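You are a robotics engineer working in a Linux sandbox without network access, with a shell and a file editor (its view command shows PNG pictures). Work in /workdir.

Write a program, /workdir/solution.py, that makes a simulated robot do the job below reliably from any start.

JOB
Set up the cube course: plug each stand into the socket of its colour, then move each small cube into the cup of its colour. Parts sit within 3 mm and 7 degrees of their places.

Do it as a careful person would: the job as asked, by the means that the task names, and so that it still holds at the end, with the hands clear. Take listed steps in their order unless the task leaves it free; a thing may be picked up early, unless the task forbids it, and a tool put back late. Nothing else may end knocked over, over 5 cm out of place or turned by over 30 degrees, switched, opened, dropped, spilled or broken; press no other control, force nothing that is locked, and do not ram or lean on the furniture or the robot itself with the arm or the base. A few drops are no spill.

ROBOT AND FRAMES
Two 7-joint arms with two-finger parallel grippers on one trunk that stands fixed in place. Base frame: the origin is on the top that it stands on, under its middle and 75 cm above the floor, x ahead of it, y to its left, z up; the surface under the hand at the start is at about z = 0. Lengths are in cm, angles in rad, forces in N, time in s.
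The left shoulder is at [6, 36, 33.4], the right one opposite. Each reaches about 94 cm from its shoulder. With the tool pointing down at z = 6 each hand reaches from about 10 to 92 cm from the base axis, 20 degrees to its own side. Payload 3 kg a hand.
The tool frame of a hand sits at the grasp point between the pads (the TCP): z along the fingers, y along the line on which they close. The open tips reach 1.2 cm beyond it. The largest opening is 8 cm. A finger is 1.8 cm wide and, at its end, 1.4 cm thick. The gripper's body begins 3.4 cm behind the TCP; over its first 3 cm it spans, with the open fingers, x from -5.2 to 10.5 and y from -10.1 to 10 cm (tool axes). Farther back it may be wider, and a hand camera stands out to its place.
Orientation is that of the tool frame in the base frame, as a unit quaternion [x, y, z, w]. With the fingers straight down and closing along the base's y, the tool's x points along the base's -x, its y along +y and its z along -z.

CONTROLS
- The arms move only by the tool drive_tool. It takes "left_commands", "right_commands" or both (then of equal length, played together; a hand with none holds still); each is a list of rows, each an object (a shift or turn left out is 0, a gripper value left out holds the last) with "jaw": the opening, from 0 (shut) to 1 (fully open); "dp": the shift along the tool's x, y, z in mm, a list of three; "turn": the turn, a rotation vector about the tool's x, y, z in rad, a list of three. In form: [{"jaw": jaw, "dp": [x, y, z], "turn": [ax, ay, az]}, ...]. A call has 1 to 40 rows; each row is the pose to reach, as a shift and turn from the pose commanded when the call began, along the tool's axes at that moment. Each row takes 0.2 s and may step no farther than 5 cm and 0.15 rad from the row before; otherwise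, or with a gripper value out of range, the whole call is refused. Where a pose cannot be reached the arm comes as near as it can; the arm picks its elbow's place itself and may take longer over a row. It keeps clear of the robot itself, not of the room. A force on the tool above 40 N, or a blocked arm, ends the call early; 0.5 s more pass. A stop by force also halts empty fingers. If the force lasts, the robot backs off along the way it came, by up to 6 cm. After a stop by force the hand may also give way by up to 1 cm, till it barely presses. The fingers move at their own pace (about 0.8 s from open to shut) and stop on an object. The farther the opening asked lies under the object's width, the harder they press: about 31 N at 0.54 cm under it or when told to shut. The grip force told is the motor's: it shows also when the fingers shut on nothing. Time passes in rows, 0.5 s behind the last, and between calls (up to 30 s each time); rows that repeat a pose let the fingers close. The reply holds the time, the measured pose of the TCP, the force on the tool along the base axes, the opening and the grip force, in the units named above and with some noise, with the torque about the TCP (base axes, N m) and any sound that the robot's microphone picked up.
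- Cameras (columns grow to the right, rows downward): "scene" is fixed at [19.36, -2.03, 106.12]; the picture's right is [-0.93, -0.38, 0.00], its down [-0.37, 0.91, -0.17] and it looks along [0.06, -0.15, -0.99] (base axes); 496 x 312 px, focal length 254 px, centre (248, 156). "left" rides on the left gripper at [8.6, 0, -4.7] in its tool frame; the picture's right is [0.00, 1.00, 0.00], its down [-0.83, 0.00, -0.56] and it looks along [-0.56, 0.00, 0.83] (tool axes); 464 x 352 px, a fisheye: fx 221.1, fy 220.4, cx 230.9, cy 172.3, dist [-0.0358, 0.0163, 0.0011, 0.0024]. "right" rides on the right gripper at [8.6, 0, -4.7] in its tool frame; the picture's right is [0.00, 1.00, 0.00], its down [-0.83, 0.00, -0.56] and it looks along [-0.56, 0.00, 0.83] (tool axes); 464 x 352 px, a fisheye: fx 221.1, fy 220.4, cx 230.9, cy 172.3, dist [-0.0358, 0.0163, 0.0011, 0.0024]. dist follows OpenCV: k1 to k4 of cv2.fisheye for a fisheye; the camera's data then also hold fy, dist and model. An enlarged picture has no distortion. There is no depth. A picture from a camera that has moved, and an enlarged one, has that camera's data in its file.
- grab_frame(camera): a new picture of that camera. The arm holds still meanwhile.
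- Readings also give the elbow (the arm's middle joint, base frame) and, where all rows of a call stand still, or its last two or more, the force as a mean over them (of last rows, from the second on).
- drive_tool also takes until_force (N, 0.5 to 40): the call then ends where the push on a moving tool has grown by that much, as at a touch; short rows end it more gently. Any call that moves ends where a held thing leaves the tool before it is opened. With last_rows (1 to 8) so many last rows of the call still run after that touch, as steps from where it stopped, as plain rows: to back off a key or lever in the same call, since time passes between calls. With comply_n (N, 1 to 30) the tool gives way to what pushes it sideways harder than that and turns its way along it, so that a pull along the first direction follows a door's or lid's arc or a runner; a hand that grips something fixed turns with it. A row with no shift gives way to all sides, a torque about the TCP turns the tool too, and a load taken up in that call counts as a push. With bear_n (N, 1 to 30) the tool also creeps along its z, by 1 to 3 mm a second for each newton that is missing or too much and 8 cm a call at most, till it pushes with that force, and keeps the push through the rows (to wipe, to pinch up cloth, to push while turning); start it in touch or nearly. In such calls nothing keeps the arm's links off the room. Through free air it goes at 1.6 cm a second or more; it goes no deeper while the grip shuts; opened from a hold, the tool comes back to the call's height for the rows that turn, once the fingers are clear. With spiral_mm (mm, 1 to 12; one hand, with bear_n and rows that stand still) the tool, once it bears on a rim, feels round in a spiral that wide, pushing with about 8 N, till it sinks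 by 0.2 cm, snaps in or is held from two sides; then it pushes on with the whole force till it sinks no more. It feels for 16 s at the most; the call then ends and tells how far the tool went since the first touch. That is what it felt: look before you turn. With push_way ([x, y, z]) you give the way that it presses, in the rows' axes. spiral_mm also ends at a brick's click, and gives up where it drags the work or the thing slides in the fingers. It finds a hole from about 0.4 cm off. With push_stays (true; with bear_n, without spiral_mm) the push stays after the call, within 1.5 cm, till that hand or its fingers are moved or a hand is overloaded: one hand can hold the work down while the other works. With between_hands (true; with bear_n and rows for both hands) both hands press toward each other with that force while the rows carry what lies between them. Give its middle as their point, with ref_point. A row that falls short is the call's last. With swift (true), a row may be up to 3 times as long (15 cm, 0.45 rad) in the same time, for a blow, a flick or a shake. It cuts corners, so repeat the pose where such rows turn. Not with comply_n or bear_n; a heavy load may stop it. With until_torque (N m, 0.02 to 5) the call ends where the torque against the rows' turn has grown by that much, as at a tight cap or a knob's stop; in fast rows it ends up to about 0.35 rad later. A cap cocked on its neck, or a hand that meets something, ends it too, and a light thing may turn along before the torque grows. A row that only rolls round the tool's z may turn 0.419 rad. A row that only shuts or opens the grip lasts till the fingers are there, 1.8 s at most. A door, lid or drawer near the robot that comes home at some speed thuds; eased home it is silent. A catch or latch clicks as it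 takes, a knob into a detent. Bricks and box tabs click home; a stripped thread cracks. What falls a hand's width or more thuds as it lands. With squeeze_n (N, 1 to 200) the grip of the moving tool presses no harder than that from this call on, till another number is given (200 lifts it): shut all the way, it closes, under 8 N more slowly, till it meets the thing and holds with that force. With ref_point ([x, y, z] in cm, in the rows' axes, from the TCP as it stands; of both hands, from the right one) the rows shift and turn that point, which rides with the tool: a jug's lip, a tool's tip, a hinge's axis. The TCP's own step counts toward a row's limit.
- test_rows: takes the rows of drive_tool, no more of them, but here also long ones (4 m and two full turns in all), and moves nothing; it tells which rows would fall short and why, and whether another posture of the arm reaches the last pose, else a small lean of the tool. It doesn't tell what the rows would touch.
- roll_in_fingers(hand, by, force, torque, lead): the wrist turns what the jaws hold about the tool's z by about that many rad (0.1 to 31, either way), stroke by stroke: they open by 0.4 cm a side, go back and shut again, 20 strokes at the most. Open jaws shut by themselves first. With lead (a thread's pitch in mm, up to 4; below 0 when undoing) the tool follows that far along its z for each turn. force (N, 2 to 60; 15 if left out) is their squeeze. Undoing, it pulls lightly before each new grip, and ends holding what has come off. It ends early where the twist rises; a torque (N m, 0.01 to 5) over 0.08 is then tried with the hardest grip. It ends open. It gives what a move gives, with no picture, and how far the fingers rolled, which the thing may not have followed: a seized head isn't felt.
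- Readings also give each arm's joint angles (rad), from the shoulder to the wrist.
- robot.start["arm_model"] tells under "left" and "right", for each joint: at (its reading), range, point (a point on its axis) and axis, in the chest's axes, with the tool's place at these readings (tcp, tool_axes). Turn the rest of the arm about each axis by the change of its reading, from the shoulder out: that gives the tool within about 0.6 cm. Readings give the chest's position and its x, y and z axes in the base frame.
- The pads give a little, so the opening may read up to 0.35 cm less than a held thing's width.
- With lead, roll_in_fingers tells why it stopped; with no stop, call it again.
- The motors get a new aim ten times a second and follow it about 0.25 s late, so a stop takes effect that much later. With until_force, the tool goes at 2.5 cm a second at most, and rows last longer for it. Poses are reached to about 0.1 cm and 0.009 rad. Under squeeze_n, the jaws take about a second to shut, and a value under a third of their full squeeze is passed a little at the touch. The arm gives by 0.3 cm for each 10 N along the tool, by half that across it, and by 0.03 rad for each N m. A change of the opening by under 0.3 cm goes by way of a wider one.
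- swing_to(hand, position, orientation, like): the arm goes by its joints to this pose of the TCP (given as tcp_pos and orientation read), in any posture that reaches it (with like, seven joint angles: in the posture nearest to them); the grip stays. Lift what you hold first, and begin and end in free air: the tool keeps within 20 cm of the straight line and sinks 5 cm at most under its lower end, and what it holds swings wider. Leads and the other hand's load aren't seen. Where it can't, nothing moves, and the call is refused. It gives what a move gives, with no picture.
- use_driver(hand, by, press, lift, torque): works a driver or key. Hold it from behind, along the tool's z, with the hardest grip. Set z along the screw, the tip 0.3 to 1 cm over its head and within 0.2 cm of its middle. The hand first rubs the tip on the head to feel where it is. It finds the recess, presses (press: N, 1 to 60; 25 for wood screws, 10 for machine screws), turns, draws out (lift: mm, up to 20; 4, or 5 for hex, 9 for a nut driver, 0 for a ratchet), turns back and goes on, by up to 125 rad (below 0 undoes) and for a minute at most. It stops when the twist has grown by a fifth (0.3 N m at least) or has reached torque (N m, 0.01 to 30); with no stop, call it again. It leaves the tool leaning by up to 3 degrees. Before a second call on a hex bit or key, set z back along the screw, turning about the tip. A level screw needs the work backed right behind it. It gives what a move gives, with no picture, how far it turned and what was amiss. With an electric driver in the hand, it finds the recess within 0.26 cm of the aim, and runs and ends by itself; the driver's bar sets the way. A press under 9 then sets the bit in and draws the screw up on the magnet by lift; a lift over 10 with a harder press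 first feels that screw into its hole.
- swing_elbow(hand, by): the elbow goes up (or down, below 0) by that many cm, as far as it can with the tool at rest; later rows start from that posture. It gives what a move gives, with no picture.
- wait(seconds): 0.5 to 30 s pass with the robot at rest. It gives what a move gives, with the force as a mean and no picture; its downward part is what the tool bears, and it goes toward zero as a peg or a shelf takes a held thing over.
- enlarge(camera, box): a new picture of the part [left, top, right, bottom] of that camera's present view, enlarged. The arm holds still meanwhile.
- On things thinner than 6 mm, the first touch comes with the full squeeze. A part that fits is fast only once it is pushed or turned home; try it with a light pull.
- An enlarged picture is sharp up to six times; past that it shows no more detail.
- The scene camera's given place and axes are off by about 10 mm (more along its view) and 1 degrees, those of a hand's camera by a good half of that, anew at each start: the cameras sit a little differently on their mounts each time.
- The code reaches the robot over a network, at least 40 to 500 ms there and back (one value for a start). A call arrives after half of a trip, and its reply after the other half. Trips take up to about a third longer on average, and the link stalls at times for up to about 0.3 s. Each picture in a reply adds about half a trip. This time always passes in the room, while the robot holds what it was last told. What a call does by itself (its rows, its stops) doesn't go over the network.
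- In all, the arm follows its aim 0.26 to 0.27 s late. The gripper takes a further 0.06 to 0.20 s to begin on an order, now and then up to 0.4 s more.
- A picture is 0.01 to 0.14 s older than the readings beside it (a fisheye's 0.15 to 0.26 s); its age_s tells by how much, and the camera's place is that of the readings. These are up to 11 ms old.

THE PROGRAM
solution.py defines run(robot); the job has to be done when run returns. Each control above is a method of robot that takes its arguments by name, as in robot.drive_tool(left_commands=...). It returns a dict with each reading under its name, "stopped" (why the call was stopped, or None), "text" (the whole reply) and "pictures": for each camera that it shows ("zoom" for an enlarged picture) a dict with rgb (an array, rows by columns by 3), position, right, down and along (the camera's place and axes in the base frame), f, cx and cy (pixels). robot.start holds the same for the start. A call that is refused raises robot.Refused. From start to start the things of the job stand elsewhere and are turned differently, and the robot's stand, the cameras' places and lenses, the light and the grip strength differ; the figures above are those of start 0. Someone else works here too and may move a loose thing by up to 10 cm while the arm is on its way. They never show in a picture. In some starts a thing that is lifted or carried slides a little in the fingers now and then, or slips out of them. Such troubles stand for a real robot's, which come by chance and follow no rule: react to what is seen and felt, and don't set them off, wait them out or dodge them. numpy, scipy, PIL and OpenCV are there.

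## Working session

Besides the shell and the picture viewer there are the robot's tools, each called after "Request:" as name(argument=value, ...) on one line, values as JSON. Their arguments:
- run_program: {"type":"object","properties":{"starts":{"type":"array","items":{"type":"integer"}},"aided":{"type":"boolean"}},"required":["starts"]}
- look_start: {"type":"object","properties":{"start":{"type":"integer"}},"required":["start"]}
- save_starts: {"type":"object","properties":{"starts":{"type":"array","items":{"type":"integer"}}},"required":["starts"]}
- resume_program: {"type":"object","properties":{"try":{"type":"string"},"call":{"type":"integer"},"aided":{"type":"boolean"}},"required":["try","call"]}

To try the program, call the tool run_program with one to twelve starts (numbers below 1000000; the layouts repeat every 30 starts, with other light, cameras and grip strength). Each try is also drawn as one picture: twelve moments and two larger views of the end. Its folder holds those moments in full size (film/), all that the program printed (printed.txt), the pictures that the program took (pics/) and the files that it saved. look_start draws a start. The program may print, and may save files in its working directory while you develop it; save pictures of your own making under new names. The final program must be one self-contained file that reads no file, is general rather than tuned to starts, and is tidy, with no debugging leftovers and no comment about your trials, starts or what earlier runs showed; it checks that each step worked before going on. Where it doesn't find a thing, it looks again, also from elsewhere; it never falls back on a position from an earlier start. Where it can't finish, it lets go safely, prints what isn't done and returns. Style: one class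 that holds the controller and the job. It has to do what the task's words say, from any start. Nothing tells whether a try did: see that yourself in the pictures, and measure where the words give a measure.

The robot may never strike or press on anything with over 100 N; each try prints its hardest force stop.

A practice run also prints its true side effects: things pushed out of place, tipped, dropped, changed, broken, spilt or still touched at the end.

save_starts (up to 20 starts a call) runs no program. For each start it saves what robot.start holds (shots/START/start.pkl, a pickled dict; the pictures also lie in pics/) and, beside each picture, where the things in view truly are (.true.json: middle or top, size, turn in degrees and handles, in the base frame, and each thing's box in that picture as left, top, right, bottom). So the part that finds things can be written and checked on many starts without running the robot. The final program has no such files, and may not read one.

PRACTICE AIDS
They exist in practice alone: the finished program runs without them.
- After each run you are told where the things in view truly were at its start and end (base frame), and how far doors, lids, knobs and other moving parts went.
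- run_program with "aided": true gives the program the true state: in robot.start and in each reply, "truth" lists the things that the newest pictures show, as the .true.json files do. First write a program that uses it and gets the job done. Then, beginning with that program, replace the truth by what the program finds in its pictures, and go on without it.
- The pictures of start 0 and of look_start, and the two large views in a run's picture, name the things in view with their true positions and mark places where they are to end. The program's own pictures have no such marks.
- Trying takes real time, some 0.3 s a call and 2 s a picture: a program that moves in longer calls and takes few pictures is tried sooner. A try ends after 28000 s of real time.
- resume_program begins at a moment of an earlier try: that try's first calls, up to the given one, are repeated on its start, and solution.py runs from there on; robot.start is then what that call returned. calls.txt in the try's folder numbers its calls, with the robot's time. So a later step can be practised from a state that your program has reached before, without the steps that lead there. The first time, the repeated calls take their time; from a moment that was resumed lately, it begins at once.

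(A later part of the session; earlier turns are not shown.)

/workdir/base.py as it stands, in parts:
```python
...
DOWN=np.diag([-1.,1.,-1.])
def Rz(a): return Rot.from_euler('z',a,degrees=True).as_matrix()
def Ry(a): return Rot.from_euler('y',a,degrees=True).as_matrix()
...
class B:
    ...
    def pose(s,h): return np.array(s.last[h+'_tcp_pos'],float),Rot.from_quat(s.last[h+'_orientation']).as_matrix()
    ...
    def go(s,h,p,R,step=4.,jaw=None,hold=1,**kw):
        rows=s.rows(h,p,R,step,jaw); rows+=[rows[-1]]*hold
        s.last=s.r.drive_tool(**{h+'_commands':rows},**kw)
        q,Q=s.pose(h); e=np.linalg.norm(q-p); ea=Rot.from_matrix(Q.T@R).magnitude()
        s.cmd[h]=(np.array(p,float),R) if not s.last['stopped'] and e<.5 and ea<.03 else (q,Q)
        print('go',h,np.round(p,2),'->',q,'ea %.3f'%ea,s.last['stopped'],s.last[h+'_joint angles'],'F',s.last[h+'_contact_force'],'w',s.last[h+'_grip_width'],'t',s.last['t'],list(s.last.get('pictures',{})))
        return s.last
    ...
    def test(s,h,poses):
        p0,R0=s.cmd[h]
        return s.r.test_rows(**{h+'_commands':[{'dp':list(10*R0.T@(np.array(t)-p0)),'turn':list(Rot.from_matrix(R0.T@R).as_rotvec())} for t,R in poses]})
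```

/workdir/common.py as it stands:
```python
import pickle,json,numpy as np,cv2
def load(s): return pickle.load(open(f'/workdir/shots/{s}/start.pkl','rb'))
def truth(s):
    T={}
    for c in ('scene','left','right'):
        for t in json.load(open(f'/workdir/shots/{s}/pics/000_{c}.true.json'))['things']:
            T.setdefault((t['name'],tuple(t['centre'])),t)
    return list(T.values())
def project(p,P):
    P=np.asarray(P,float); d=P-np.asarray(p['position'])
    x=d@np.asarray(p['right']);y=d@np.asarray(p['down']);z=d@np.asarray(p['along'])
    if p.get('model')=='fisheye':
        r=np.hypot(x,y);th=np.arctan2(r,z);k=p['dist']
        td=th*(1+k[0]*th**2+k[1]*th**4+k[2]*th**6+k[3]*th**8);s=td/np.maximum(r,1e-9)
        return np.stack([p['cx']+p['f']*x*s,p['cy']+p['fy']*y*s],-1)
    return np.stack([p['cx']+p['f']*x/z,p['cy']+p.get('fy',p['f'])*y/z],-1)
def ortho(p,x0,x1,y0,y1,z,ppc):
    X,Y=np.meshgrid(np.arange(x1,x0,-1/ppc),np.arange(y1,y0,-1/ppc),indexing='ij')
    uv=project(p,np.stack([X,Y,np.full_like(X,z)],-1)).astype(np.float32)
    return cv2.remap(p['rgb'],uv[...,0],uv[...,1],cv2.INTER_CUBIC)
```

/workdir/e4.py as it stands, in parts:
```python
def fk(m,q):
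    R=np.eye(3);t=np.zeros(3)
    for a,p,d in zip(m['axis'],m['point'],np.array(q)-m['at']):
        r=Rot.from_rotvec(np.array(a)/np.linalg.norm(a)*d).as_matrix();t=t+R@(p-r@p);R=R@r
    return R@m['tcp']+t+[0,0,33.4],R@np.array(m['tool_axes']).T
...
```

View /workdir/v/s.png

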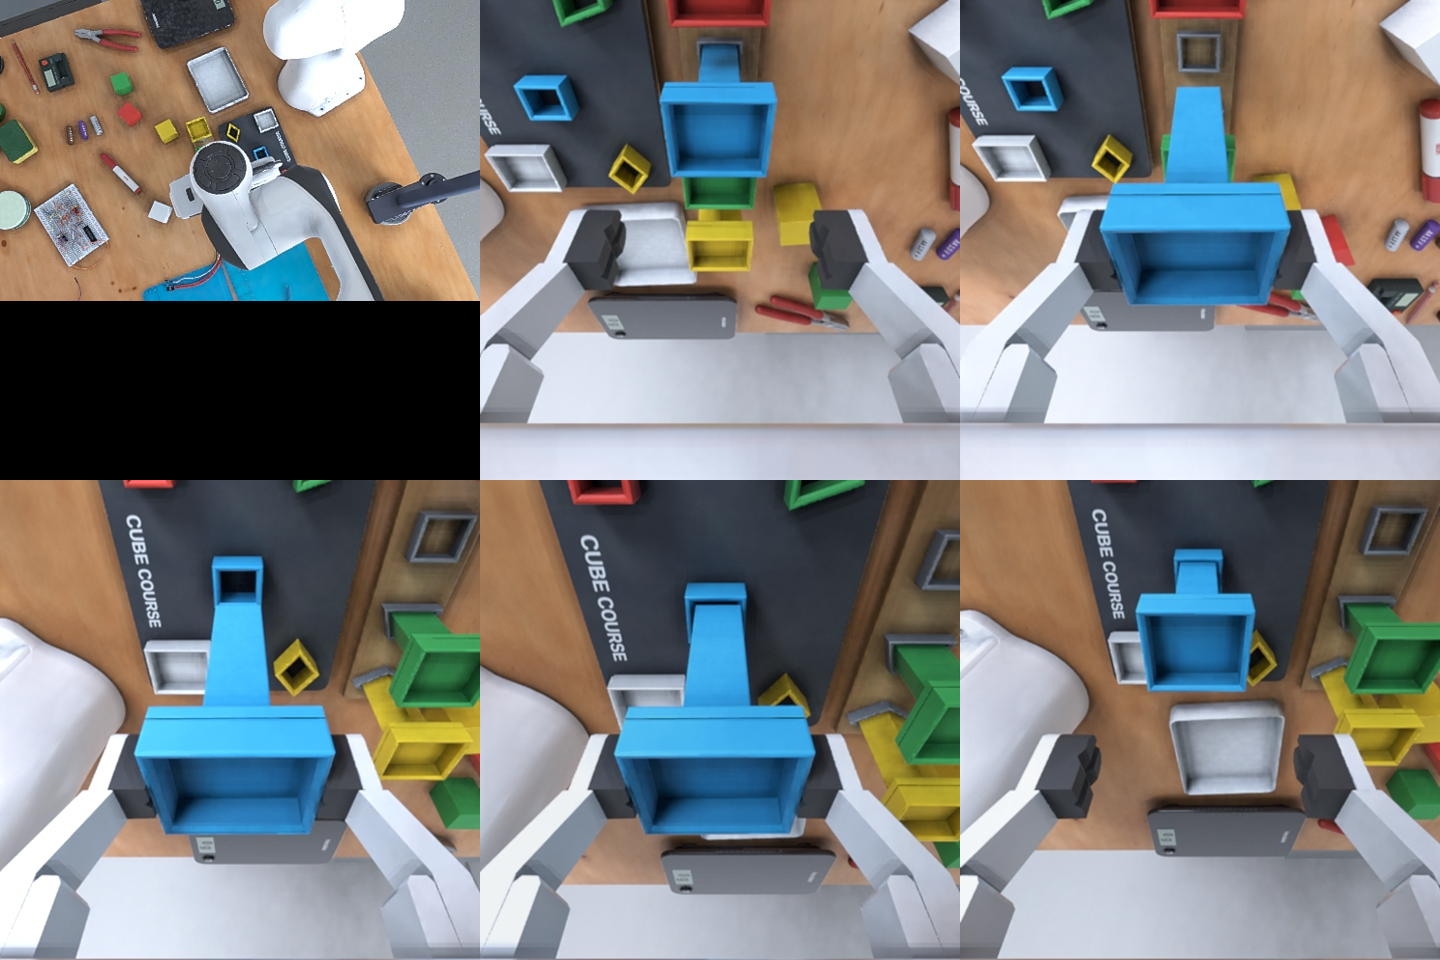

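```bash
cd /workdir
python3 - <<'E'
s=open('/workdir/e4.py').read().split('def run')[0]
open('/workdir/e5.py','w').write(s+'''
import re
def run(robot):
    b=B(robot);m=robot.start['arm_model']['right']
    b.go('right',[40,-75,35],Rz(-45)@DOWN)
    b.go('left',[35,-15,22],Rz(-90)@DOWN)
    b.go('left',[30,-26,22],Rz(-180)@DOWN)
    def probe(tag,leans,zs,yaw=-180):
        for lean in leans:
          o=[]
          for z in zs:
            R=Rz(yaw)@Ry(lean)@DOWN
            t=b.test('left',[([30,-30.1,z],R),([12,-30.1,z],R)])['text']
            k=re.search(r'row (\\d): (.*?); short by ([\\d.]+)',t)
            o.append((z,k[1],k[2][-9:],12+float(k[3])) if k else 'ok')
          print(tag,lean,o)
    for j1 in (0.4,0.1,0.8):
        q=[j1,-0.3,-1.05-j1,2.0,-0.3,1.1,-0.8];p,R=fk(m,q)
        b.last=robot.swing_to(hand='right',position=list(p),orientation=list(Rot.from_matrix(R).as_quat()),like=q)
        probe(j1,(0,-6),(5,6,9,13,17))
        if j1==0.4:
            probe('y0',(0,10),(5,13),0) if 0 else None
            for by in (8,-14):
                b.last=robot.swing_elbow(hand='left',by=by);print(b.last['left_elbow'],b.last['left_joint angles'])
                probe('elb',(0,),(5,13,17))
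            b.last=robot.swing_elbow(hand='left',by=6);print(b.last['left_elbow'],b.last['left_joint angles'])
    for x,z in ((19.6,5.5),(18.8,5.2)):
        print(b.test('left',[([30,-30.1,z],Rz(-180)@DOWN),([x,-30.1,z],Rz(-180)@DOWN)])['text'])
    b.go('left',[35,30,30],Rz(-60)@DOWN)
    b.cmd['right']=b.pose('right')
    b.go('right',[40,-40,25],Rz(60)@DOWN)
    for yaw in (0,179):
      for lean in (0,-8,8):
        for x in (19.6,18.8):
          print(yaw,lean,x,b.test('right',[([x,-30.1,5.3],Rz(yaw)@Ry(lean)@DOWN)])['text'].split('rad;')[-1])
''')
E
cat base.py e5.py > solution.py
```

```text
(no output)
```

Request:
run_program(starts=[8])

```text
start 8: the program ran to its end; ended at 31 s after 61 calls; force stops 0; side effects: none; picture: runs/008_start8/film.png
truly, at the start (base frame, cm): small cube middle [51.8, -18.1, 2.0], turned 137.0 degrees; cube stand middle [36.2, -13.5, 3.0], turned 0.0 degrees; small cube middle [51.0, -44.1, 2.0], turned -63.0 degrees; cube stand middle [36.2, -19.9, 4.8], turned -90.0 degrees; small blue cube middle [33.9, -2.6, 2.3], turned -173.0 degrees; cube stand middle [36.2, -26.3, 3.6], turned 180.0 degrees; small cube middle [50.3, -52.6, 2.0], turned -2.0 degrees; cube stand middle [36.1, -32.7, 4.2], turned 0.0 degrees; small cube middle [43.7, -36.5, 2.0], turned 7.0 degrees; cube tray middle [27.0, -45.0, 1.0], turned -86.0 degrees; four-way jumper socket middle [55.7, -0.5, 0.3], turned -10.0 degrees; white jumper wire middle [47.1, -2.1, 0.3]; black jumper wire middle [47.3, -2.0, 0.3]; spare ribbon cable middle [46.5, -1.2, 0.3]; jumper pin middle [42.3, -8.9, 0.1], turned -86.0 degrees; link wire middle [70.2, -14.9, 1.7]
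truly, at the end (base frame, cm): small cube middle [51.8, -18.1, 2.0], turned 137.0 degrees; cube stand middle [36.2, -13.5, 3.0], turned 0.0 degrees; small cube middle [51.0, -44.1, 2.0], turned -63.0 degrees; cube stand middle [36.2, -19.9, 4.8], turned -90.0 degrees; small blue cube middle [33.9, -2.6, 2.3], turned -173.0 degrees; cube stand middle [36.2, -26.3, 3.6], turned 180.0 degrees; small cube middle [50.3, -52.6, 2.0], turned -2.0 degrees; cube stand middle [36.1, -32.7, 4.2], turned 0.0 degrees; small cube middle [43.7, -36.5, 2.0], turned 7.0 degrees; coarse current knob middle [49.1, 37.1, 7.1], turned to 27.0 degrees (shut 0.0, open 270.0); cube tray middle [27.0, -45.0, 1.0], turned -86.0 degrees; fine current knob middle [49.1, 37.2, 4.7], turned to 185.0 degrees (shut 0.0, open 270.0); stand holder middle [36.2, -23.1, 0.7], turned -90.0 degrees; red banana plug middle [47.2, 36.0, 2.1], turned -105.0 degrees; fine voltage knob middle [49.8, 40.0, 4.6], turned to 94.5 degrees (shut 0.0, open 270.0); violet ribbon connector middle [41.8, 37.3, 0.4], turned -65.0 degrees
truly, parts that move: parts scale tare button slides from 0 (shut) to 2 (open) mm: -0 at the start, -0 to -0 on the way, -0 at the end; coarse current knob turns from 0 (shut) to 270 (open) degrees: 27 at the start, 27 to 27 on the way, 27 at the end; fine current knob turns from 0 (shut) to 270 (open) degrees: 185 at the start, 185 to 185 on the way, 185 at the end; fine voltage knob turns from 0 (shut) to 270 (open) degrees: 94.5 at the start, 94.5 to 94.5 on the way, 94.5 at the end
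ot's body", 20.1), (6, '2', "ot's body", 20.1), (9, '2', "ot's body", 20.2), (13, '2', "ot's body", 17.3), (17, '2', 'other arm', 16.1)]
0.8 0 [(5, '2', "ot's body", 20.7), (6, '2', "ot's body", 20.7), (9, '2', "ot's body", 20.7), (13, '2', 'other arm', 18.3), (17, '2', 'other arm', 21.2)]
0.8 -6 [(5, '2', "ot's body", 20.1), (6, '2', "ot's body", 20.1), (9, '2', "ot's body", 20.2), (13, '2', 'other arm', 17.3), (17, '2', 'other arm', 19.7)]
left hand would fall short: row 2 (row 2: the arm would meet the robot's body; short by 1.1 cm and 0.0 rad; no clear posture reaches the last pose from here; it does with the tool turned by [-0.192, 0.192, 0.0] rad about the base axes)
left hand would fall short: row 2 (row 2: the arm would meet the robot's body; short by 1.8 cm and 0.0 rad; no clear posture reaches the last pose from here; it does with the tool turned by [-0.367, 0.367, 0.0] rad about the base axes)
go left [35 30 30] -> [34.97 30.02 29.92] ea 0.005 None [-1.979, 1.201, 2.29, 2.794, -0.789, 1.438, -0.143] F [0.2, 0.4, -0.6] w 8.02 t 26.9 []
go right [ 40 -40  25] -> [ 40.11 -40.03  25.02] ea 0.003 None [0.48, -0.628, -0.634, 2.798, -0.452, 0.929, -0.817] F [-0.1, 0.0, 0.6] w 8.01 t 30.2 []
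0 0 19.6  no clear posture reaches the last pose from here)
0 0 18.8  no clear posture reaches the last pose from here)
0 -8 19.6  no clear posture reaches the last pose from here)
0 -8 18.8  no clear posture reaches the last pose from here)
0 8 19.6  no clear posture reaches the last pose from here; it does with the tool turned by [0.0, 0.524, 0.0] rad about the base axes)
0 8 18.8  no clear posture reaches the last pose from here)
179 0 19.6  no clear posture reaches the last pose from here; it does with the tool turned by [-0.175, 0.192, 0.0] rad about the base axes)
179 0 18.8  no clear posture reaches the last pose from here; it does with the tool turned by [-0.367, 0.384, 0.0] rad about the base axes)
179 -8 19.6  no clear posture reaches the last pose from here; it does with the tool turned by [-0.262, 0.0, 0.035] rad about the base axes)
179 -8 18.8  no clear posture reaches the last pose from here; it does with the tool turned by [-0.175, 0.192, 0.035] rad about the base axes)
179 8 19.6  no clear posture reaches the last pose from here; it does with the tool turned by [-0.524, 0.017, -0.07] rad about the base axes)
179 8 18.8  no clear posture reaches the last pose from here; it does with the tool turned by [-0.367, 0.384, -0.052] rad about the base axes)
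```

```bash
cd /workdir; cut -c1-230 runs/008_start8/printed.txt | sed -n 3,18p
```

```text
go left [ 30 -26  22] -> [ 30.02 -25.99  21.96] ea 0.007 None [0.295, 0.883, 1.185, 1.663, -0.874, 1.218, -1.452] F [-0.2, 0.5, 0.3] w 8.02 t 9.4 []
0.4 0 [(5, '2', "ot's body", 20.7), (6, '2', "ot's body", 20.7), (9, '2', "ot's body", 20.7), (13, '2', "ot's body", 17.3), (17, '2', 'other arm', 17.8)]
0.4 -6 [(5, '2', "ot's body", 20.1), (6, '2', "ot's body", 20.1), (9, '2', "ot's body", 20.2), (13, '2', "ot's body", 17.3), (17, '2', 'other arm', 16.5)]
[18.35, 17.65, 57.27] [0.805, 0.508, 0.461, 1.712, -0.264, 0.984, -1.777]
elb 0 [(5, '2', "ot's body", 20.7), (13, '2', "ot's body", 17.6), (17, '2', 'other arm', 18.6)]
[33.65, 22.09, 43.59] [0.206, 1.227, 1.494, 1.63, -1.23, 1.48, -1.328]
elb 0 [(5, '2', "ot's body", 20.7), (13, '2', "ot's body", 17.3), (17, '2', 'other arm', 17.8)]
[30.0, 21.42, 49.93] [0.267, 0.944, 1.248, 1.656, -0.941, 1.264, -1.422]
0.1 0 [(5, '2', "ot's body", 20.7), (6, '2', "ot's body", 20.7), (9, '2', "ot's body", 20.7), (13, '2', 'other arm', 17.5), (17, '2', 'other arm', 17.9)]
0.1 -6 [(5, '2', "ot's body", 20.1), (6, '2', "ot's body", 20.1), (9, '2', "ot's body", 20.2), (13, '2', "ot's body", 17.3), (17, '2', 'other arm', 16.1)]
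0.8 0 [(5, '2', "ot's body", 20.7), (6, '2', "ot's body", 20.7), (9, '2', "ot's body", 20.7), (13, '2', 'other arm', 18.3), (17, '2', 'other arm', 21.2)]
0.8 -6 [(5, '2', "ot's body", 20.1), (6, '2', "ot's body", 20.1), (9, '2', "ot's body", 20.2), (13, '2', 'other arm', 17.3), (17, '2', 'other arm', 19.7)]
left hand would fall short: row 2 (row 2: the arm would meet the robot's body; short by 1.1 cm and 0.0 rad; no clear posture reaches the last pose from here; it does with the tool turned by [-0.192, 0.192, 0.0] rad about the base 
left hand would fall short: row 2 (row 2: the arm would meet the robot's body; short by 1.8 cm and 0.0 rad; no clear posture reaches the last pose from here; it does with the tool turned by [-0.367, 0.367, 0.0] rad about the base 
go left [35 30 30] -> [34.97 30.02 29.92] ea 0.005 None [-1.979, 1.201, 2.29, 2.794, -0.789, 1.438, -0.143] F [0.2, 0.4, -0.6] w 8.02 t 26.9 []
go right [ 40 -40  25] -> [ 40.11 -40.03  25.02] ea 0.003 None [0.48, -0.628, -0.634, 2.798, -0.452, 0.929, -0.817] F [-0.1, 0.0, 0.6] w 8.01 t 30.2 []
```

```bash
cd /workdir
python3 - <<'E'
import sys; sys.path.insert(0,'/workdir')
from common import *
from collections import defaultdict
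D=defaultdict(list)
for s in range(30):
    d=load(s)
    for c in ('left','right'):
        p=d['pictures'][c];T=json.load(open(f'/workdir/shots/{s}/pics/000_{c}.true.json'))['things']
        cubes=[t for t in T if 'small' in t['name']]
        if len(cubes)!=5: continue
        for n,t in zip(['white','red','blue','green','yellow'],cubes):
            a=np.radians(t['yaw']);ex=np.array([np.cos(a),np.sin(a),0]);ey=np.array([-ex[1],ex[0],0]);C=np.array(t['centre'])
            for nm,nv in (('top',np.array([0,0,1.])),('side',ex),('side',-ex),('side',ey),('side',-ey)):
                P=C+2*nv+([0,0,.6] if nm=='side' else 0);v=p['position']-P
                if nv@v/np.linalg.norm(v)<.45 or np.linalg.norm(v)>45: continue
                u=project(p,P)
                if not(25<u[0]<440 and 5<u[1]<230): continue
                D[n,nm].append(np.median(p['rgb'][int(u[1])-1:int(u[1])+2,int(u[0])-1:int(u[0])+2].reshape(-1,3),0))
    p=d['pictures']['left'];hsv=cv2.cvtColor(p['rgb'].astype(np.float32)/255,cv2.COLOR_RGB2HSV)
    m=cv2.erode(((abs(hsv[...,0]-198)<18)&(hsv[...,1]>.6)&(hsv[...,2]>.35)).astype(np.uint8),np.ones((9,9)))>0
    D['mat','m'].append(np.median(p['rgb'][m],0))
    for c in ('left','right'):
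        p=d['pictures'][c];hsv=cv2.cvtColor(p['rgb'].astype(np.float32)/255,cv2.COLOR_RGB2HSV)
        m=(abs(hsv[...,0]-27)<15)&(hsv[...,1]>.25)&(hsv[...,2]>.3);D['wood','m'].append(np.median(p['rgb'][m],0))
for k in sorted(D):
    h=cv2.cvtColor(np.array(D[k],np.float32)[None]/255,cv2.COLOR_RGB2HSV)[0]
    if k[0]=='red': h[:,0]=(h[:,0]+180)%360-180
    print(k,len(h),*[np.percentile(h[:,i],[0,10,50,90,100]).round(2 if i else 0).tolist() for i in range(3)])
E
```

```text
('blue', 'side') 2 [205.0, 206.0, 209.0, 212.0, 213.0] [0.83, 0.85, 0.91, 0.98, 1.0] [0.14, 0.19, 0.38, 0.57, 0.62]
('blue', 'top') 3 [0.0, 40.0, 200.0, 202.0, 202.0] [0.0, 0.14, 0.72, 0.73, 0.73] [0.0, 0.15, 0.73, 0.77, 0.78]
('green', 'side') 16 [118.0, 121.0, 129.0, 136.0, 138.0] [0.53, 0.54, 0.58, 0.62, 0.63] [0.3, 0.31, 0.41, 0.52, 0.56]
('green', 'top') 33 [127.0, 132.0, 136.0, 140.0, 141.0] [0.52, 0.57, 0.6, 0.62, 0.64] [0.32, 0.48, 0.58, 0.65, 0.89]
('mat', 'm') 30 [192.0, 193.0, 195.0, 197.0, 198.0] [0.92, 0.94, 0.96, 0.98, 0.99] [0.57, 0.65, 0.74, 0.83, 0.92]
('red', 'side') 17 [2.0, 2.0, 5.0, 5.0, 6.0] [0.7, 0.71, 0.74, 0.77, 0.79] [0.34, 0.4, 0.56, 0.75, 0.88]
('red', 'top') 38 [1.0, 1.0, 3.0, 4.0, 6.0] [0.63, 0.65, 0.67, 0.71, 0.72] [0.53, 0.61, 0.71, 0.82, 1.0]
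('white', 'side') 15 [13.0, 25.0, 75.0, 298.0, 348.0] [0.02, 0.03, 0.05, 0.12, 0.17] [0.28, 0.44, 0.58, 0.73, 0.75]
('white', 'top') 30 [0.0, 181.0, 204.0, 213.0, 280.0] [0.0, 0.02, 0.08, 0.12, 0.15] [0.44, 0.69, 0.8, 0.96, 1.0]
('wood', 'm') 60 [23.0, 26.0, 27.0, 29.0, 30.0] [0.42, 0.45, 0.48, 0.53, 0.56] [0.35, 0.52, 0.62, 0.7, 0.96]
('yellow', 'side') 15 [41.0, 43.0, 46.0, 47.0, 48.0] [0.77, 0.78, 0.81, 0.84, 0.89] [0.21, 0.44, 0.61, 0.75, 0.78]
('yellow', 'top') 33 [46.0, 48.0, 50.0, 52.0, 56.0] [0.71, 0.72, 0.74, 0.77, 0.79] [0.42, 0.71, 0.77, 0.9, 1.0]
```

```bash
cd /workdir
cat > p1_geo.py <<'E'
"""Sets up the cube course: the stands go into their sockets, then the cubes into their cups.

Things are found by fitting their known shapes to the colour outlines in the hand cameras'
pictures; each camera is first calibrated on the course plate. One arm works at a time while the
other is parked. Lengths are in cm, poses are 4 x 4 matrices in the base frame.
"""
import itertools
from types import SimpleNamespace as Record

import cv2
import numpy as np
from scipy.ndimage import gaussian_filter1d
from scipy.spatial.transform import Rotation

# ---------------------------------------------------------------------------------- the parts

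COLOURS = ("red", "green", "yellow", "blue", "white")
STANDS = [(colour, "stand") for colour in ("blue", "yellow", "green", "red")]
CUBES = [(colour, "cube") for colour in ("white", "red", "green", "yellow", "blue")]
PLATE = ("course", "plate")

CUBE, CUP, CUP_HEIGHT, CUP_DEPTH = 4.0, 4.7, 1.4, 1.0
PLATE_SIZE, PLATE_TOP, SOCKET_TOP, WHITE_CUP_TOP = (15.0, 22.0), 1.2, 2.6, 2.4
SOCKET_PLAY, SOCKET_WALL, CHAMFER, BEVEL = 0.04, 0.34, 0.14, 0.04
PLACES = {"blue": (0.0, 0.0), "red": (-4.4, 7.6), "green": (4.4, 7.6),
          "yellow": (4.4, -7.6), "white": (-4.4, -7.6)}
PEGS = {"red": [(-0.8, -1.4), (0.8, -1.4), (0.8, 1.4), (-0.8, 1.4)],
        "green": [(-1.0, -1.5), (1.0, -0.8), (1.0, 0.8), (-1.0, 1.5)],
        "yellow": [(0.0, -1.8), (1.2, 0.0), (0.0, 1.8), (-1.2, 0.0)],
        "blue": [(-1.1, -1.1), (1.1, -1.1), (1.1, 1.1), (-1.1, 1.1)]}
STAND_HEIGHT = {"red": 4.8, "green": 6.0, "yellow": 7.2, "blue": 8.4}
PEG_PERIOD = {"red": 180, "green": 360, "yellow": 180, "blue": 90}

# ---------------------------------------------------------------------------------- the robot

DOWN = np.diag([-1.0, 1.0, -1.0])
MAX_OPENING, FINGER_GAP, HOVER = 8.0, 0.65, 6.0
ARMS = {
    "left": Record(shoulder=np.array([6.0, 36.0, 33.4]), side=1,
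                   ready=[0.85, -0.05, 0.0, 2.2, 0.0, 0.9, -0.5],
                   parked=[0.2, -0.5, 0.0, 2.45, 0.0, 1.2, -0.5]),
    "right": Record(shoulder=np.array([6.0, -36.0, 33.4]), side=-1,
                    ready=[-0.1, -0.3, 0.0, 2.45, 0.0, 1.0, -0.7],
                    parked=[0.4, -0.3, -1.35, 2.05, -0.3, 1.1, -0.8]),
}
HAND_BODY = [((-2.1, -10.2, -6.0), (2.1, 10.2, -3.4)),
             ((-3.1, -10.2, -10.6), (3.1, 10.2, -6.0)),
             ((-5.2, -1.6, -8.0), (-2.0, 1.6, -4.1)),
             ((7.0, -1.5, -8.0), (10.7, 1.5, -4.3)),
             ((2.0, -0.8, -10.0), (7.0, 0.8, -6.0)),
             ((-6.0, -6.0, -26.0), (6.0, 6.0, -10.6))]
CLUTTER_TOP = 2.5
WORK_AREA = np.array([[8.0, -72.0], [78.0, 36.0]])

# A solid has eight corners: a ring of four below and the same ring above.
FACES = np.array([(3, 2, 1, 0), (4, 5, 6, 7), (0, 1, 5, 4), (1, 2, 6, 5), (2, 3, 7, 6), (3, 0, 4, 7)])
EDGES = [(a, b, [f for f, face in enumerate(FACES) if a in face and b in face])
         for a, b in itertools.combinations(range(8), 2)
         if sum(a in face and b in face for face in FACES) == 2]


# ---------------------------------------------------------------------------------- geometry

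def frame(position=(0, 0, 0), rotation=np.eye(3)):
    pose = np.eye(4)
    pose[:3, :3], pose[:3, 3] = rotation, position
    return pose


def turn(axis, degrees):
    return Rotation.from_euler(axis, degrees, degrees=True).as_matrix()


def spin(degrees):
    return frame(rotation=turn("z", degrees))


def rotvec(rotation):
    return Rotation.from_matrix(rotation[:3, :3]).as_rotvec()


def from_rotvec(vector):
    return Rotation.from_rotvec(vector).as_matrix()


def apply(pose, points):
    return points @ pose[:3, :3].T + pose[:3, 3]


def raised(pose, height):
    return frame((0, 0, height)) @ pose


def unit(vectors):
    return vectors / (np.linalg.norm(vectors, axis=-1, keepdims=True) + 1e-12)


def wrap(degrees):
    return (degrees + 180) % 360 - 180


def gap(a, b):
    """Distance and angle (degrees) between two poses."""
    return (np.linalg.norm(a[:3, 3] - b[:3, 3]),
            np.degrees(np.linalg.norm(rotvec(a[:3, :3].T @ b[:3, :3]))))


def yaw_of(rotation):
    """The part of a rotation that is about the vertical, in degrees."""
    return np.degrees(np.arctan2(rotation[1, 0] - rotation[0, 1], rotation[0, 0] + rotation[1, 1]))


def tilt_of(pose):
    return np.degrees(np.arccos(np.clip(pose[2, 2], -1, 1)))


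def lean_of(tool):
    return 180 - tilt_of(tool)


def levelled(pose):
    """Drops a tilt so small that it is only noise."""
    return frame(pose[:3, 3], turn("z", yaw_of(pose))) if tilt_of(pose) < 2.5 else pose


def square(side):
    return np.array([(-1, -1), (1, -1), (1, 1), (-1, 1)]) * np.asarray(side) / 2


def grown(outline, margin):
    sides = np.roll(outline, -1, 0) - outline
    normals = unit(np.c_[sides[:, 1], -sides[:, 0]])
    before = np.roll(normals, 1, 0)
    return outline + margin * (normals + before) / (1 + (normals * before).sum(1))[:, None]


def prism(outline, bottom, top):
    return np.r_[np.c_[outline, np.ones(4) * bottom], np.c_[outline, np.ones(4) * top]]


def block(low, high):
    low, high = np.asarray(low), np.asarray(high)
    return prism(square(high[:2] - low[:2]) + (low[:2] + high[:2]) / 2, low[2], high[2])


def face_planes(solids):
    """Outward normals and offsets of the six faces of each solid."""
    quads = solids[:, FACES]
    normals = unit(np.cross(quads[:, :, 2] - quads[:, :, 0], quads[:, :, 3] - quads[:, :, 1]))
    return normals, (normals * quads.mean(2)).sum(-1)


def ray_depths(solids, origin, rays):
    """For each ray and solid, the multiple of the ray at which it enters (inf if it misses)."""
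    normals, offsets = face_planes(solids)
    slope = np.einsum("sfk,rk->rsf", normals, rays)
    reach = (offsets - normals @ origin) / np.where(abs(slope) < 1e-9, 1e-9, slope)
    enter = np.where(slope < 0, reach, -np.inf).max(2)
    leave = np.where(slope >= 0, reach, np.inf).min(2)
    return np.where((enter < leave) & (leave > 0), enter, np.inf)


def surface_points(solid, step):
    points = []
    for a, b, c, d in solid[FACES]:
        u = np.linspace(0, 1, int(np.linalg.norm(b - a) / step) + 2)[:, None, None]
        v = np.linspace(0, 1, int(np.linalg.norm(d - a) / step) + 2)[None, :, None]
        points.append(((a + u * (b - a)) * (1 - v) + (d + u * (c - d)) * v).reshape(-1, 3))
    return np.concatenate(points)


def make_shape(parts, uncoloured=()):
    """Prepares (colour, solid) parts for outline fitting and for clearance checks."""
    solids = np.array([solid for _, solid in parts])
    points, tangents, owners, faces = [], [], [], []
    for (index, solid), (a, b, adjacent) in itertools.product(enumerate(solids), EDGES):
        side = solid[b] - solid[a]
        length = np.linalg.norm(side)
        for along in np.linspace(0.2, length - 0.2, int(length / 0.25)) if length > 0.8 else ():
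            points.append(solid[a] + side * along / length)
            tangents.append(side / length)
            owners.append(index)
            faces.append(adjacent)
    skins = [surface_points(solid, 1.2) for solid in solids]
    return Record(solids=solids, colours=np.array([COLOURS.index(c) for c, _ in parts]),
                  points=np.array(points), tangents=np.array(tangents),
                  owners=np.array(owners), faces=np.array(faces),
                  core=np.concatenate([0.75 * s + 0.25 * s.mean(0) for s in skins]),
                  cloud=np.concatenate([surface_points(s, 0.7) for s in [*solids, *uncoloured]]))


def plate_shape():
    """Origin: under the middle of the plate."""
    parts = [("white", prism(square(CUP) + PLACES["white"], PLATE_TOP + BEVEL, WHITE_CUP_TOP - 2 * BEVEL))]
    for colour, peg in PEGS.items():
        hole = grown(np.array(peg), SOCKET_PLAY) + PLACES[colour]
        rim = grown(hole, SOCKET_WALL)
        tops = np.repeat([SOCKET_TOP - BEVEL, SOCKET_TOP - BEVEL - CHAMFER], 2)
        for i in range(4):
            wall = [rim[i - 1], rim[i], hole[i], hole[i - 1]]
            parts.append((colour, prism(wall, PLATE_TOP + BEVEL, tops)))
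    return make_shape(parts, [prism(square(PLATE_SIZE), PLATE_TOP - 0.1, PLATE_TOP)])


def stand_shape(colour):
    """Origin: the middle of the cup's rim, with the peg along -z."""
    return make_shape([(colour, prism(square(CUP + BEVEL / 2), BEVEL - CUP_HEIGHT, -BEVEL)),
                       (colour, prism(PEGS[colour], BEVEL - STAND_HEIGHT[colour], BEVEL - CUP_HEIGHT))])


def cube_shape(colour):
    """Origin: the middle of the top face."""
    return make_shape([(colour, prism(square(CUBE - BEVEL / 2), BEVEL / 4 - CUBE, -BEVEL / 4))])


SHAPES = {PLATE: plate_shape(), **{name: stand_shape(name[0]) for name in STANDS},
          **{name: cube_shape(name[0]) for name in CUBES}}


def width_of(name):
    return CUBE if name in CUBES else CUP


def height_of(name):
    return CUBE if name in CUBES else STAND_HEIGHT[name[0]]


def period_of(name):
    """The turn (degrees) about its axis after which a thing looks the same."""
    return 90 if name in CUBES else PEG_PERIOD[name[0]]


def on_bench(name, rotation):
    """The pose with this rotation in which the thing rests at z = 0."""
    return frame((0, 0, -(SHAPES[name].solids @ rotation[2]).min()), rotation)


def resting_poses(name):
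    """The ways in which a thing can rest, each as a list over its turns about the vertical."""
    ways = [(np.eye(3), period_of(name), 10)]
    if name in STANDS:
        ways.append((turn("y", 180), period_of(name), 15))
        for side in range(0, period_of(name), 90):
            peg = np.array(PEGS[name[0]]) @ turn("z", side)[0, :2]
            slope = np.arctan2(CUP / 2 - peg.max(), height_of(name) - CUP_HEIGHT)
            ways.append((turn("y", 90 - np.degrees(slope)) @ turn("z", side), 360, 12))
    return [[on_bench(name, turn("z", yaw) @ rotation) for yaw in range(0, span, step)]
            for rotation, span, step in ways]


def finger_boxes(opening):
    """(low, high) corners of boxes round both fingers, in the tool frame."""
    steps = [(0.9, 0.0, 1.4, -0.6, 1.2), (1.0, 0.1, 2.0, -1.6, -0.6), (1.1, 0.5, 2.7, -3.4, -1.6)]
    boxes = []
    for half, inner, outer, back, front in steps:
        boxes.append(((-half, opening / 2 + inner, back), (half, opening / 2 + outer, front)))
        boxes.append(((-half, -opening / 2 - outer, back), (half, -opening / 2 - inner, front)))
    return boxes


def box_distance(boxes, pose, points):
    """The least distance from boxes that ride on a pose to a cloud of points."""
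    local = (points - pose[:3, 3]) @ pose[:3, :3]
    low, high = np.array(boxes).transpose(1, 0, 2)
    local = local[((local > low.min(0) - 3) & (local < high.max(0) + 3)).all(1), None]
    outside = np.maximum(np.maximum(low - local, local - high), 0)
    return np.sqrt((outside ** 2).sum(2).min(initial=9.0))


def lowest(boxes, pose):
    return (np.array(boxes) * pose[2, :3]).min(1).sum(1).min() + pose[2, 3]


def column(centre, radius, top):
    angle, z = np.meshgrid(np.radians(np.arange(0, 360, 8)), np.arange(0.0, top, 1.5))
    return np.c_[centre[0] + radius * np.cos(angle.ravel()),
                 centre[1] + radius * np.sin(angle.ravel()), z.ravel()]


ROBOT_FEET = np.concatenate([column((0, 0), 6.0, 30)] + [column(arm.shoulder, radius, top)
                            for arm in ARMS.values() for radius, top in ((10.0, 13), (7.0, 30))])


def wrist_of(hand, tool):
    """Roughly where the middle of the wrist lies for a pose of the tool."""
    axis = tool[:3, 2]
    flange = tool[:3, 3] - 20.7 * axis
    inward = ARMS[hand].shoulder - flange
    return flange + 8.8 * unit(inward - axis * (inward @ axis))


def heading_of(hand, tool):
    """The tool's yaw (degrees), unwrapped so as to lie within the travel of the last joint,
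    and how far that is from the middle of this travel."""
    x, y, _ = tool[:3, 3] - ARMS[hand].shoulder
    middle = np.degrees(np.arctan2(y, x)) - 45 * ARMS[hand].side
    twist = wrap(yaw_of(tool[:3, :3] @ DOWN) - middle)
    return middle + twist, twist


def strain(hand, tool):
    """A rough cost of a pose for an arm: infinite where it can't be reached."""
    stretch = np.linalg.norm(wrist_of(hand, tool) - ARMS[hand].shoulder)
    twist = abs(heading_of(hand, tool)[1])
    if not 21.5 < stretch < 71.0 or twist > 155:
        return np.inf
    return (twist / 110) ** 2 + max(stretch - 68, 25 - stretch, 0) / 3 + (lean_of(tool) / 15) ** 1.5


def between(hand, start, end, shares):
    """Poses on the way from start to end that turn the way the wrist can follow."""
    yaws = [heading_of(hand, pose)[0] for pose in (start, end)]
    if gap(start, end)[1] < 25:
        yaws[1] = yaws[0] + wrap(yaws[1] - yaws[0])
    leans = [rotvec(turn("z", -yaw) @ pose[:3, :3] @ DOWN) for yaw, pose in zip(yaws, (start, end))]
    return [frame(start[:3, 3] + share * (end[:3, 3] - start[:3, 3]),
                  turn("z", yaws[0] + share * (yaws[1] - yaws[0]))
                  @ from_rotvec(leans[0] + share * (leans[1] - leans[0])) @ DOWN) for share in shares]


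E
cat > p2_vis.py <<'E'
# ---------------------------------------------------------------------------------- vision

def ramp(values, zero, one):
    return np.clip((values - zero) / (one - zero), 0, 1)


def colour_maps(rgb):
    """How well each pixel matches each of COLOURS, a dark plate and a bare bench or mat (0 to 1)."""
    hue, saturation, value = cv2.split(cv2.cvtColor(rgb / 255, cv2.COLOR_RGB2HSV))
    value = value / max(np.percentile(value, 85), 0.05)

    def near(centre, full, none):
        return ramp(abs(wrap(hue - centre)), none, full)

    def typical(values, where, usual):
        return np.median(values[where]) if where.mean() > 0.03 else usual

    wood = near(28, 8, 13) * ramp(saturation, 0.2, 0.3) * ramp(saturation, 0.75, 0.65)
    wood_saturation = np.clip(typical(saturation, wood > 0.9, 0.48), 0.36, 0.55)
    bluish = near(203, 17, 25) * ramp(saturation, 0.35, 0.48)
    blueness = hue - 40 * saturation
    mat = np.clip(typical(blueness, (bluish > 0.9) & (blueness < 161), 157), 152, 159)
    lit = ramp(value, 0.08, 0.16)
    return np.dstack([near(0, 10, 17) * ramp(saturation, 0.4, 0.52) * lit,
                      near(128, 27, 45) * ramp(saturation, 0.27, 0.4) * lit,
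                      near(52, 12, 17) * ramp(saturation - wood_saturation, 0.03, 0.17) * lit,
                      bluish * ramp(blueness - mat, 4.5, 9) * lit,
                      ramp(saturation / wood_saturation, 0.75, 0.5) * ramp(value, 0.42, 0.55),
                      ramp(saturation, 0.45, 0.33) * ramp(value, 0.66, 0.54),
                      np.maximum(wood, bluish)]).astype(np.float32)


DARK, BARE = 5, 6


def make_view(picture, mount):
    """An enlarged (pinhole) picture, with the camera's pose corrected by its mount's error."""
    rgb = cv2.GaussianBlur(picture["rgb"].astype(np.float32), (0, 0), 0.7)
    nominal = camera_pose(picture)
    return Record(rgb=rgb, maps=colour_maps(rgb), size=np.array(rgb.shape[1::-1]), f=picture["f"],
                  centre=np.array([picture["cx"], picture["cy"]]),
                  nominal=nominal, pose=nominal @ mount, own=np.zeros((0, 8, 3)), things={})


def camera_pose(picture):
    axes = np.array([picture["right"], picture["down"], picture["along"]]).T
    return frame(picture["position"], Rotation.from_matrix(axes).as_matrix())


def project(view, points):
    local = (points - view.pose[:3, 3]) @ view.pose[:3, :3]
    return view.centre + view.f * local[..., :2] / np.maximum(local[..., 2:], 0.5)


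def rays_through(view, pixels):
    return np.c_[(pixels - view.centre) / view.f, np.ones(len(pixels))] @ view.pose[:3, :3].T


def at_height(view, pixel, z):
    ray = rays_through(view, np.array([pixel]))[0]
    return view.pose[:3, 3] + ray * (z - view.pose[2, 3]) / min(ray[2], -0.05)


def depth_of(view, points):
    return np.maximum((points - view.pose[:3, 3]) @ view.pose[:3, 2], 0.5)


def in_frame(view, pixels):
    return ((pixels > 4) & (pixels < view.size - 5)).all(-1)


def sample(image, pixels):
    pixels = pixels.astype(np.float32)
    return cv2.remap(image, pixels[..., 0], pixels[..., 1], cv2.INTER_LINEAR, borderMode=cv2.BORDER_REPLICATE)


def others_in(view, name):
    """The solids of the hand and of all other known things, with their colours (-1: none)."""
    solids, colours = [view.own], [np.full(len(view.own), -1)]
    for other, pose in view.things.items():
        if other != name:
            solids.append(apply(pose, SHAPES[other].solids))
            colours.append(SHAPES[other].colours)
    return np.concatenate(solids), np.concatenate(colours)


def outline(view, name, pose):
    """The points of a thing's outline that should show as colour edges, and their share of all."""
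    shape, eye = SHAPES[name], view.pose[:3, 3]
    solids = apply(pose, shape.solids)
    normals, offsets = face_planes(solids)
    facing = (normals @ eye > offsets)[shape.owners[:, None], shape.faces]
    index = np.flatnonzero(facing[:, 0] != facing[:, 1])
    points, owners = apply(pose, shape.points[index]), shape.owners[index]
    pixels, depths = project(view, points), depth_of(view, points)
    along = project(view, points + 0.05 * shape.tangents[index] @ pose[:3, :3].T) - pixels
    outward = unit(np.c_[along[:, 1], -along[:, 0]])
    outward *= np.sign((outward * (pixels - project(view, solids.mean(1))[owners])).sum(1))[:, None]
    rays = rays_through(view, pixels + 2 * outward)
    outer = np.isinf(ray_depths(solids, eye, rays)).all(1)
    keep = outer & in_frame(view, pixels)
    others, colours = others_in(view, name)
    if len(others):
        hits = ray_depths(others, eye, rays[keep])
        same = colours == shape.colours[owners[keep], None]
        keep[keep] = ~((hits < depths[keep, None]) | (same & np.isfinite(hits))).any(1)
    return Record(points=shape.points[index[keep]], colours=shape.colours[owners[keep]],
                  pixels=pixels[keep], outward=outward[keep], scale=view.f / depths[keep],
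                  share=keep.sum() / max(outer.sum(), 1))


def find_edges(view, line, reach):
    """For each outline point, the offset (px) of the best colour edge within reach (cm),
    and whether that edge is a clear one."""
    radius = np.ceil(np.clip(reach * np.median(line.scale), 2.5, 40))
    steps = np.arange(-radius - 3, radius + 3.1, 0.5)
    pixels = line.pixels[:, None] + steps[:, None] * line.outward[:, None]
    match = np.zeros(pixels.shape[:2])
    for colour in np.unique(line.colours):
        match[line.colours == colour] = sample(view.maps[..., colour], pixels[line.colours == colour])
    slope = 2 * np.linalg.norm(gaussian_filter1d(sample(view.rgb, pixels), 1.2, axis=1, order=1), axis=2)
    response = slope[:, 6:-6] * match[:, :-12] * (1 - 0.85 * match[:, 12:])
    best = (response / (1 + 0.5 * (steps[6:-6] / radius) ** 2)).argmax(1)
    rows = np.arange(len(best))
    before, peak, after = (slope[rows, best + 6 + k] for k in (-1, 0, 1))
    fine = np.clip((before - after) / np.minimum(before - 2 * peak + after, -1e-6) / 4, -0.5, 0.5)
    return steps[best + 6] + fine, response[rows, best] > 2.5


def fit(name, pose, views, spread, reaches=(0.6, 0.3, 0.15, 0.1), axes=np.eye(3), calibrate=False):
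    """Refines a pose on the outlines in the views. spread: how far it may be off (3 shifts, 3 turns,
    along the given axes). With calibrate, the common mount error of the views is refined too."""
    anchor, pose = pose, pose.copy()
    mount = np.linalg.inv(views[0].nominal) @ views[0].pose
    mount_spread = [1, 1, 1, 0.02, 0.02, 0.02] if calibrate else [1e-6] * 6
    prior = np.diag(1 / np.r_[spread, mount_spread])
    prior[:6, :6] = prior[:6, :6] @ np.kron(np.eye(2), axes.T)
    for reach in reaches:
        found = []
        for view in views:
            line = outline(view, name, pose)
            if len(line.points) > 5:
                offsets, clear = find_edges(view, line, reach)
                edge = line.pixels + offsets[:, None] * line.outward
                found.append((view, line, edge, clear * np.sqrt(25 / max(clear.sum(), 25))))
        for _ in range(4):
            drift = np.r_[pose[:3, 3] - anchor[:3, 3], rotvec(pose[:3, :3] @ anchor[:3, :3].T),
                          mount[:3, 3] * calibrate, rotvec(mount) * calibrate]
            rows, errors = [prior], [prior @ drift]
            for view, line, edge, weight in found:
                points, camera = apply(pose, line.points), view.pose[:3, :3]
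                pixels = project(view, points)
                error = ((pixels - edge) * line.outward).sum(1) / line.scale
                pull = np.c_[line.outward, -(line.outward * (pixels - view.centre)).sum(1) / view.f] @ camera.T
                noise = 0.01 + 0.4 / line.scale
                weight = weight / noise / np.sqrt(1 + (error / np.maximum(reach / 3, noise)) ** 2)
                rows.append(weight[:, None] * np.c_[pull, np.cross(points - pose[:3, 3], pull), -pull @ camera,
                                                    -np.cross(points - view.pose[:3, 3], pull) @ camera])
                errors.append(weight * error)
            rows = np.concatenate(rows)
            step = -np.linalg.solve(rows.T @ rows, rows.T @ np.concatenate(errors))
            pose = frame(pose[:3, 3] + step[:3], from_rotvec(step[3:6]) @ pose[:3, :3])
            if calibrate:
                mount = mount @ frame(step[6:9], from_rotvec(step[9:]))
                for view in views:
                    view.pose = view.nominal @ mount
    return pose


def agreement(view, name, pose, tolerance=0.05):
    """How well a picture bears out a pose (0 to 1), and the share of the outline that it can show."""
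    line = outline(view, name, pose)
    if len(line.points) < 8:
        return 0.0, 0.0
    offsets, clear = find_edges(view, line, 2 * tolerance + 0.1)
    score = np.mean(clear * np.exp(-(offsets / (0.8 + tolerance * line.scale)) ** 2 / 2))
    if name != PLATE:
        core = apply(pose, SHAPES[name].core)
        pixels, eye = project(view, core), view.pose[:3, 3]
        shown = in_frame(view, pixels)
        others = others_in(view, name)[0]
        if len(others):
            shown &= ray_depths(others, eye, core - eye).min(1) > 1
        if shown.any():
            score *= ramp(sample(view.maps[..., SHAPES[name].colours[0]], pixels[None, shown]).mean(), 0.4, 0.85)
    return score, line.share


def paint(size, corners):
    """A mask of the convex hulls of sets of pixels."""
    mask = np.zeros(tuple(size[::-1]), np.uint8)
    for pixels in np.clip(corners, -4000, 4000):
        cv2.fillConvexPoly(mask, cv2.convexHull(np.round(pixels * 16).astype(np.int32)), 1, shift=4)
    return mask


def guesses(view, name):
    """Rough poses of a thing, from matching its silhouettes to the unexplained blobs of its colour."""
    shape = SHAPES[name]
    match = view.maps[..., shape.colours[0]]
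    others, colours = others_in(view, name)
    explained = cv2.dilate(paint(view.size, project(view, others[colours == shape.colours[0]])), np.ones((5, 5))) > 0
    covered = paint(view.size, project(view, others)) > 0
    evidence = np.where(explained | (covered & (match < 0.5)), 0, 2 * match - 1).astype(np.float32)
    hand = paint(view.size, project(view, view.own)) > 0
    evidence[hand] = 0
    solid = cv2.morphologyEx((evidence > 0).astype(np.uint8), cv2.MORPH_OPEN, np.ones((5, 5)))
    _, _, stats, middles = cv2.connectedComponentsWithStats(solid)
    found = []
    for (left, top, width, height, area), middle in zip(stats[1:], middles[1:]):
        spot = at_height(view, middle, height_of(name) / 2)
        scale = view.f / depth_of(view, spot)
        if not 6 < area / scale ** 2 < 300 or (spot[:2] < WORK_AREA[0]).any() or (spot[:2] > WORK_AREA[1]).any():
            continue
        shrink, corner = 5 / scale, np.array([left, top]) - 8 * scale
        size = np.int32((np.array([width, height]) + 16 * scale) * shrink)
        patch = cv2.warpAffine(evidence, np.c_[np.eye(2) * shrink, -corner * shrink], tuple(size))
        for way in resting_poses(name):
            ranked = []
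            for rest in way:
                pose = frame(spot * (1, 1, 0)) @ rest
                pixels = project(view, apply(pose, shape.solids)) * shrink
                origin = pixels.min((0, 1)) - 4
                inside = paint(np.int32(np.minimum(pixels.max((0, 1)) - origin + 5, size)), pixels - origin)
                ring = cv2.dilate(inside, np.ones((7, 7))) - inside
                votes = (cv2.matchTemplate(patch, inside.astype(np.float32), cv2.TM_CCORR)
                         - cv2.matchTemplate(np.maximum(patch, 0), ring.astype(np.float32), cv2.TM_CCORR))
                _, best, _, where = cv2.minMaxLoc(votes)
                pixel = project(view, pose[:3, 3]) + (where - origin) / shrink + corner
                ranked.append((best / max(inside.sum(), 1), frame(at_height(view, pixel, pose[2, 3]), pose[:3, :3])))
            found.append(max(ranked, key=lambda guess: guess[0]))
    found.sort(key=lambda guess: -guess[0])
    return [pose for score, pose in found[:4] if score > max(0.3, found[0][0] - 0.3)]


def best_peg(name, pose, views):
    """Of the quarter turns that leave a stand's cup the same, the one that suits its peg."""
    def merit(candidate):
        results = [agreement(view, name, candidate, 0.03) for view in views]
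        return sum(score * share for score, share in results) / (sum(share for _, share in results) + 1e-6)

    options = [pose @ spin(angle) for angle in range(0, period_of(name), 90)]
    return max(options, key=lambda option: merit(option) + 0.01 * (option is options[0]))


def top_view(view, middle, half, z, per_cm):
    """Pixel places of a level square grid (rows along y, columns along x), and its points."""
    steps = np.arange(-half, half, 1 / per_cm)
    points = np.dstack([*np.meshgrid(middle[0] + steps, middle[1] + steps), np.full((len(steps),) * 2, z)])
    return project(view, points), points


def guess_plate(view):
    """A rough pose of the course plate, from its dark top and the places of its colours."""
    per_cm, half = 2, 14
    pixels, points = top_view(view, at_height(view, view.size / 2, 0), 34, SOCKET_TOP - 0.6, per_cm)
    maps = [sample(view.maps[..., k], pixels) * in_frame(view, pixels) for k in range(DARK + 1)]
    size, best = np.array([2 * half * per_cm + 1] * 2), (-np.inf, None)
    for yaw in range(0, 360, 4):
        def stencil(corners):
            mask = paint(size, [(corners @ turn("z", yaw)[:2, :2].T + half) * per_cm]).astype(np.float32)
            return mask / mask.sum()

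        stencils = [stencil(square(3.5) + PLACES[colour]) for colour in COLOURS]
        stencils.append(4 * stencil(square(PLATE_SIZE)) - 2 * stencil(square(PLATE_SIZE) * 1.15))
        votes = sum(np.minimum(cv2.matchTemplate(np.float32(m), s, cv2.TM_CCORR), 0.7 if k < DARK else 9)
                    for k, (m, s) in enumerate(zip(maps, stencils)))
        _, score, _, (col, row) = cv2.minMaxLoc(votes)
        if score > best[0]:
            best = score, frame(points[row + half * per_cm, col + half * per_cm] * (1, 1, 0), turn("z", yaw))
    return best[1]


def bare_spots(view, middle):
    """Points on the bench with nothing round them, the roomiest first."""
    per_cm = 4
    pixels, points = top_view(view, middle, 24, 0.0, per_cm)
    rgb = cv2.GaussianBlur(sample(view.rgb, pixels), (0, 0), 0.8)
    change = cv2.morphologyEx(rgb, cv2.MORPH_GRADIENT, np.ones((3, 3))).sum(2) / (rgb.sum(2) + 30)
    taken = paint(view.size, project(view, others_in(view, None)[0])).astype(np.float32)
    bare = (sample(view.maps[..., BARE], pixels) > 0.5) & (change < 0.11) & in_frame(view, pixels)
    bare &= sample(taken, pixels) < 0.5
    room = cv2.distanceTransform(np.pad(bare, 1).astype(np.uint8), cv2.DIST_L2, 5)[1:-1, 1:-1] / per_cm
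    spots = []
    while room.max() > 3.4 and len(spots) < 12:
        spots.append(points[np.unravel_index(room.argmax(), room.shape)])
        room[np.linalg.norm(points - spots[-1], axis=2) < 4] = 0
    return spots


E
```

```text
(no output)
```

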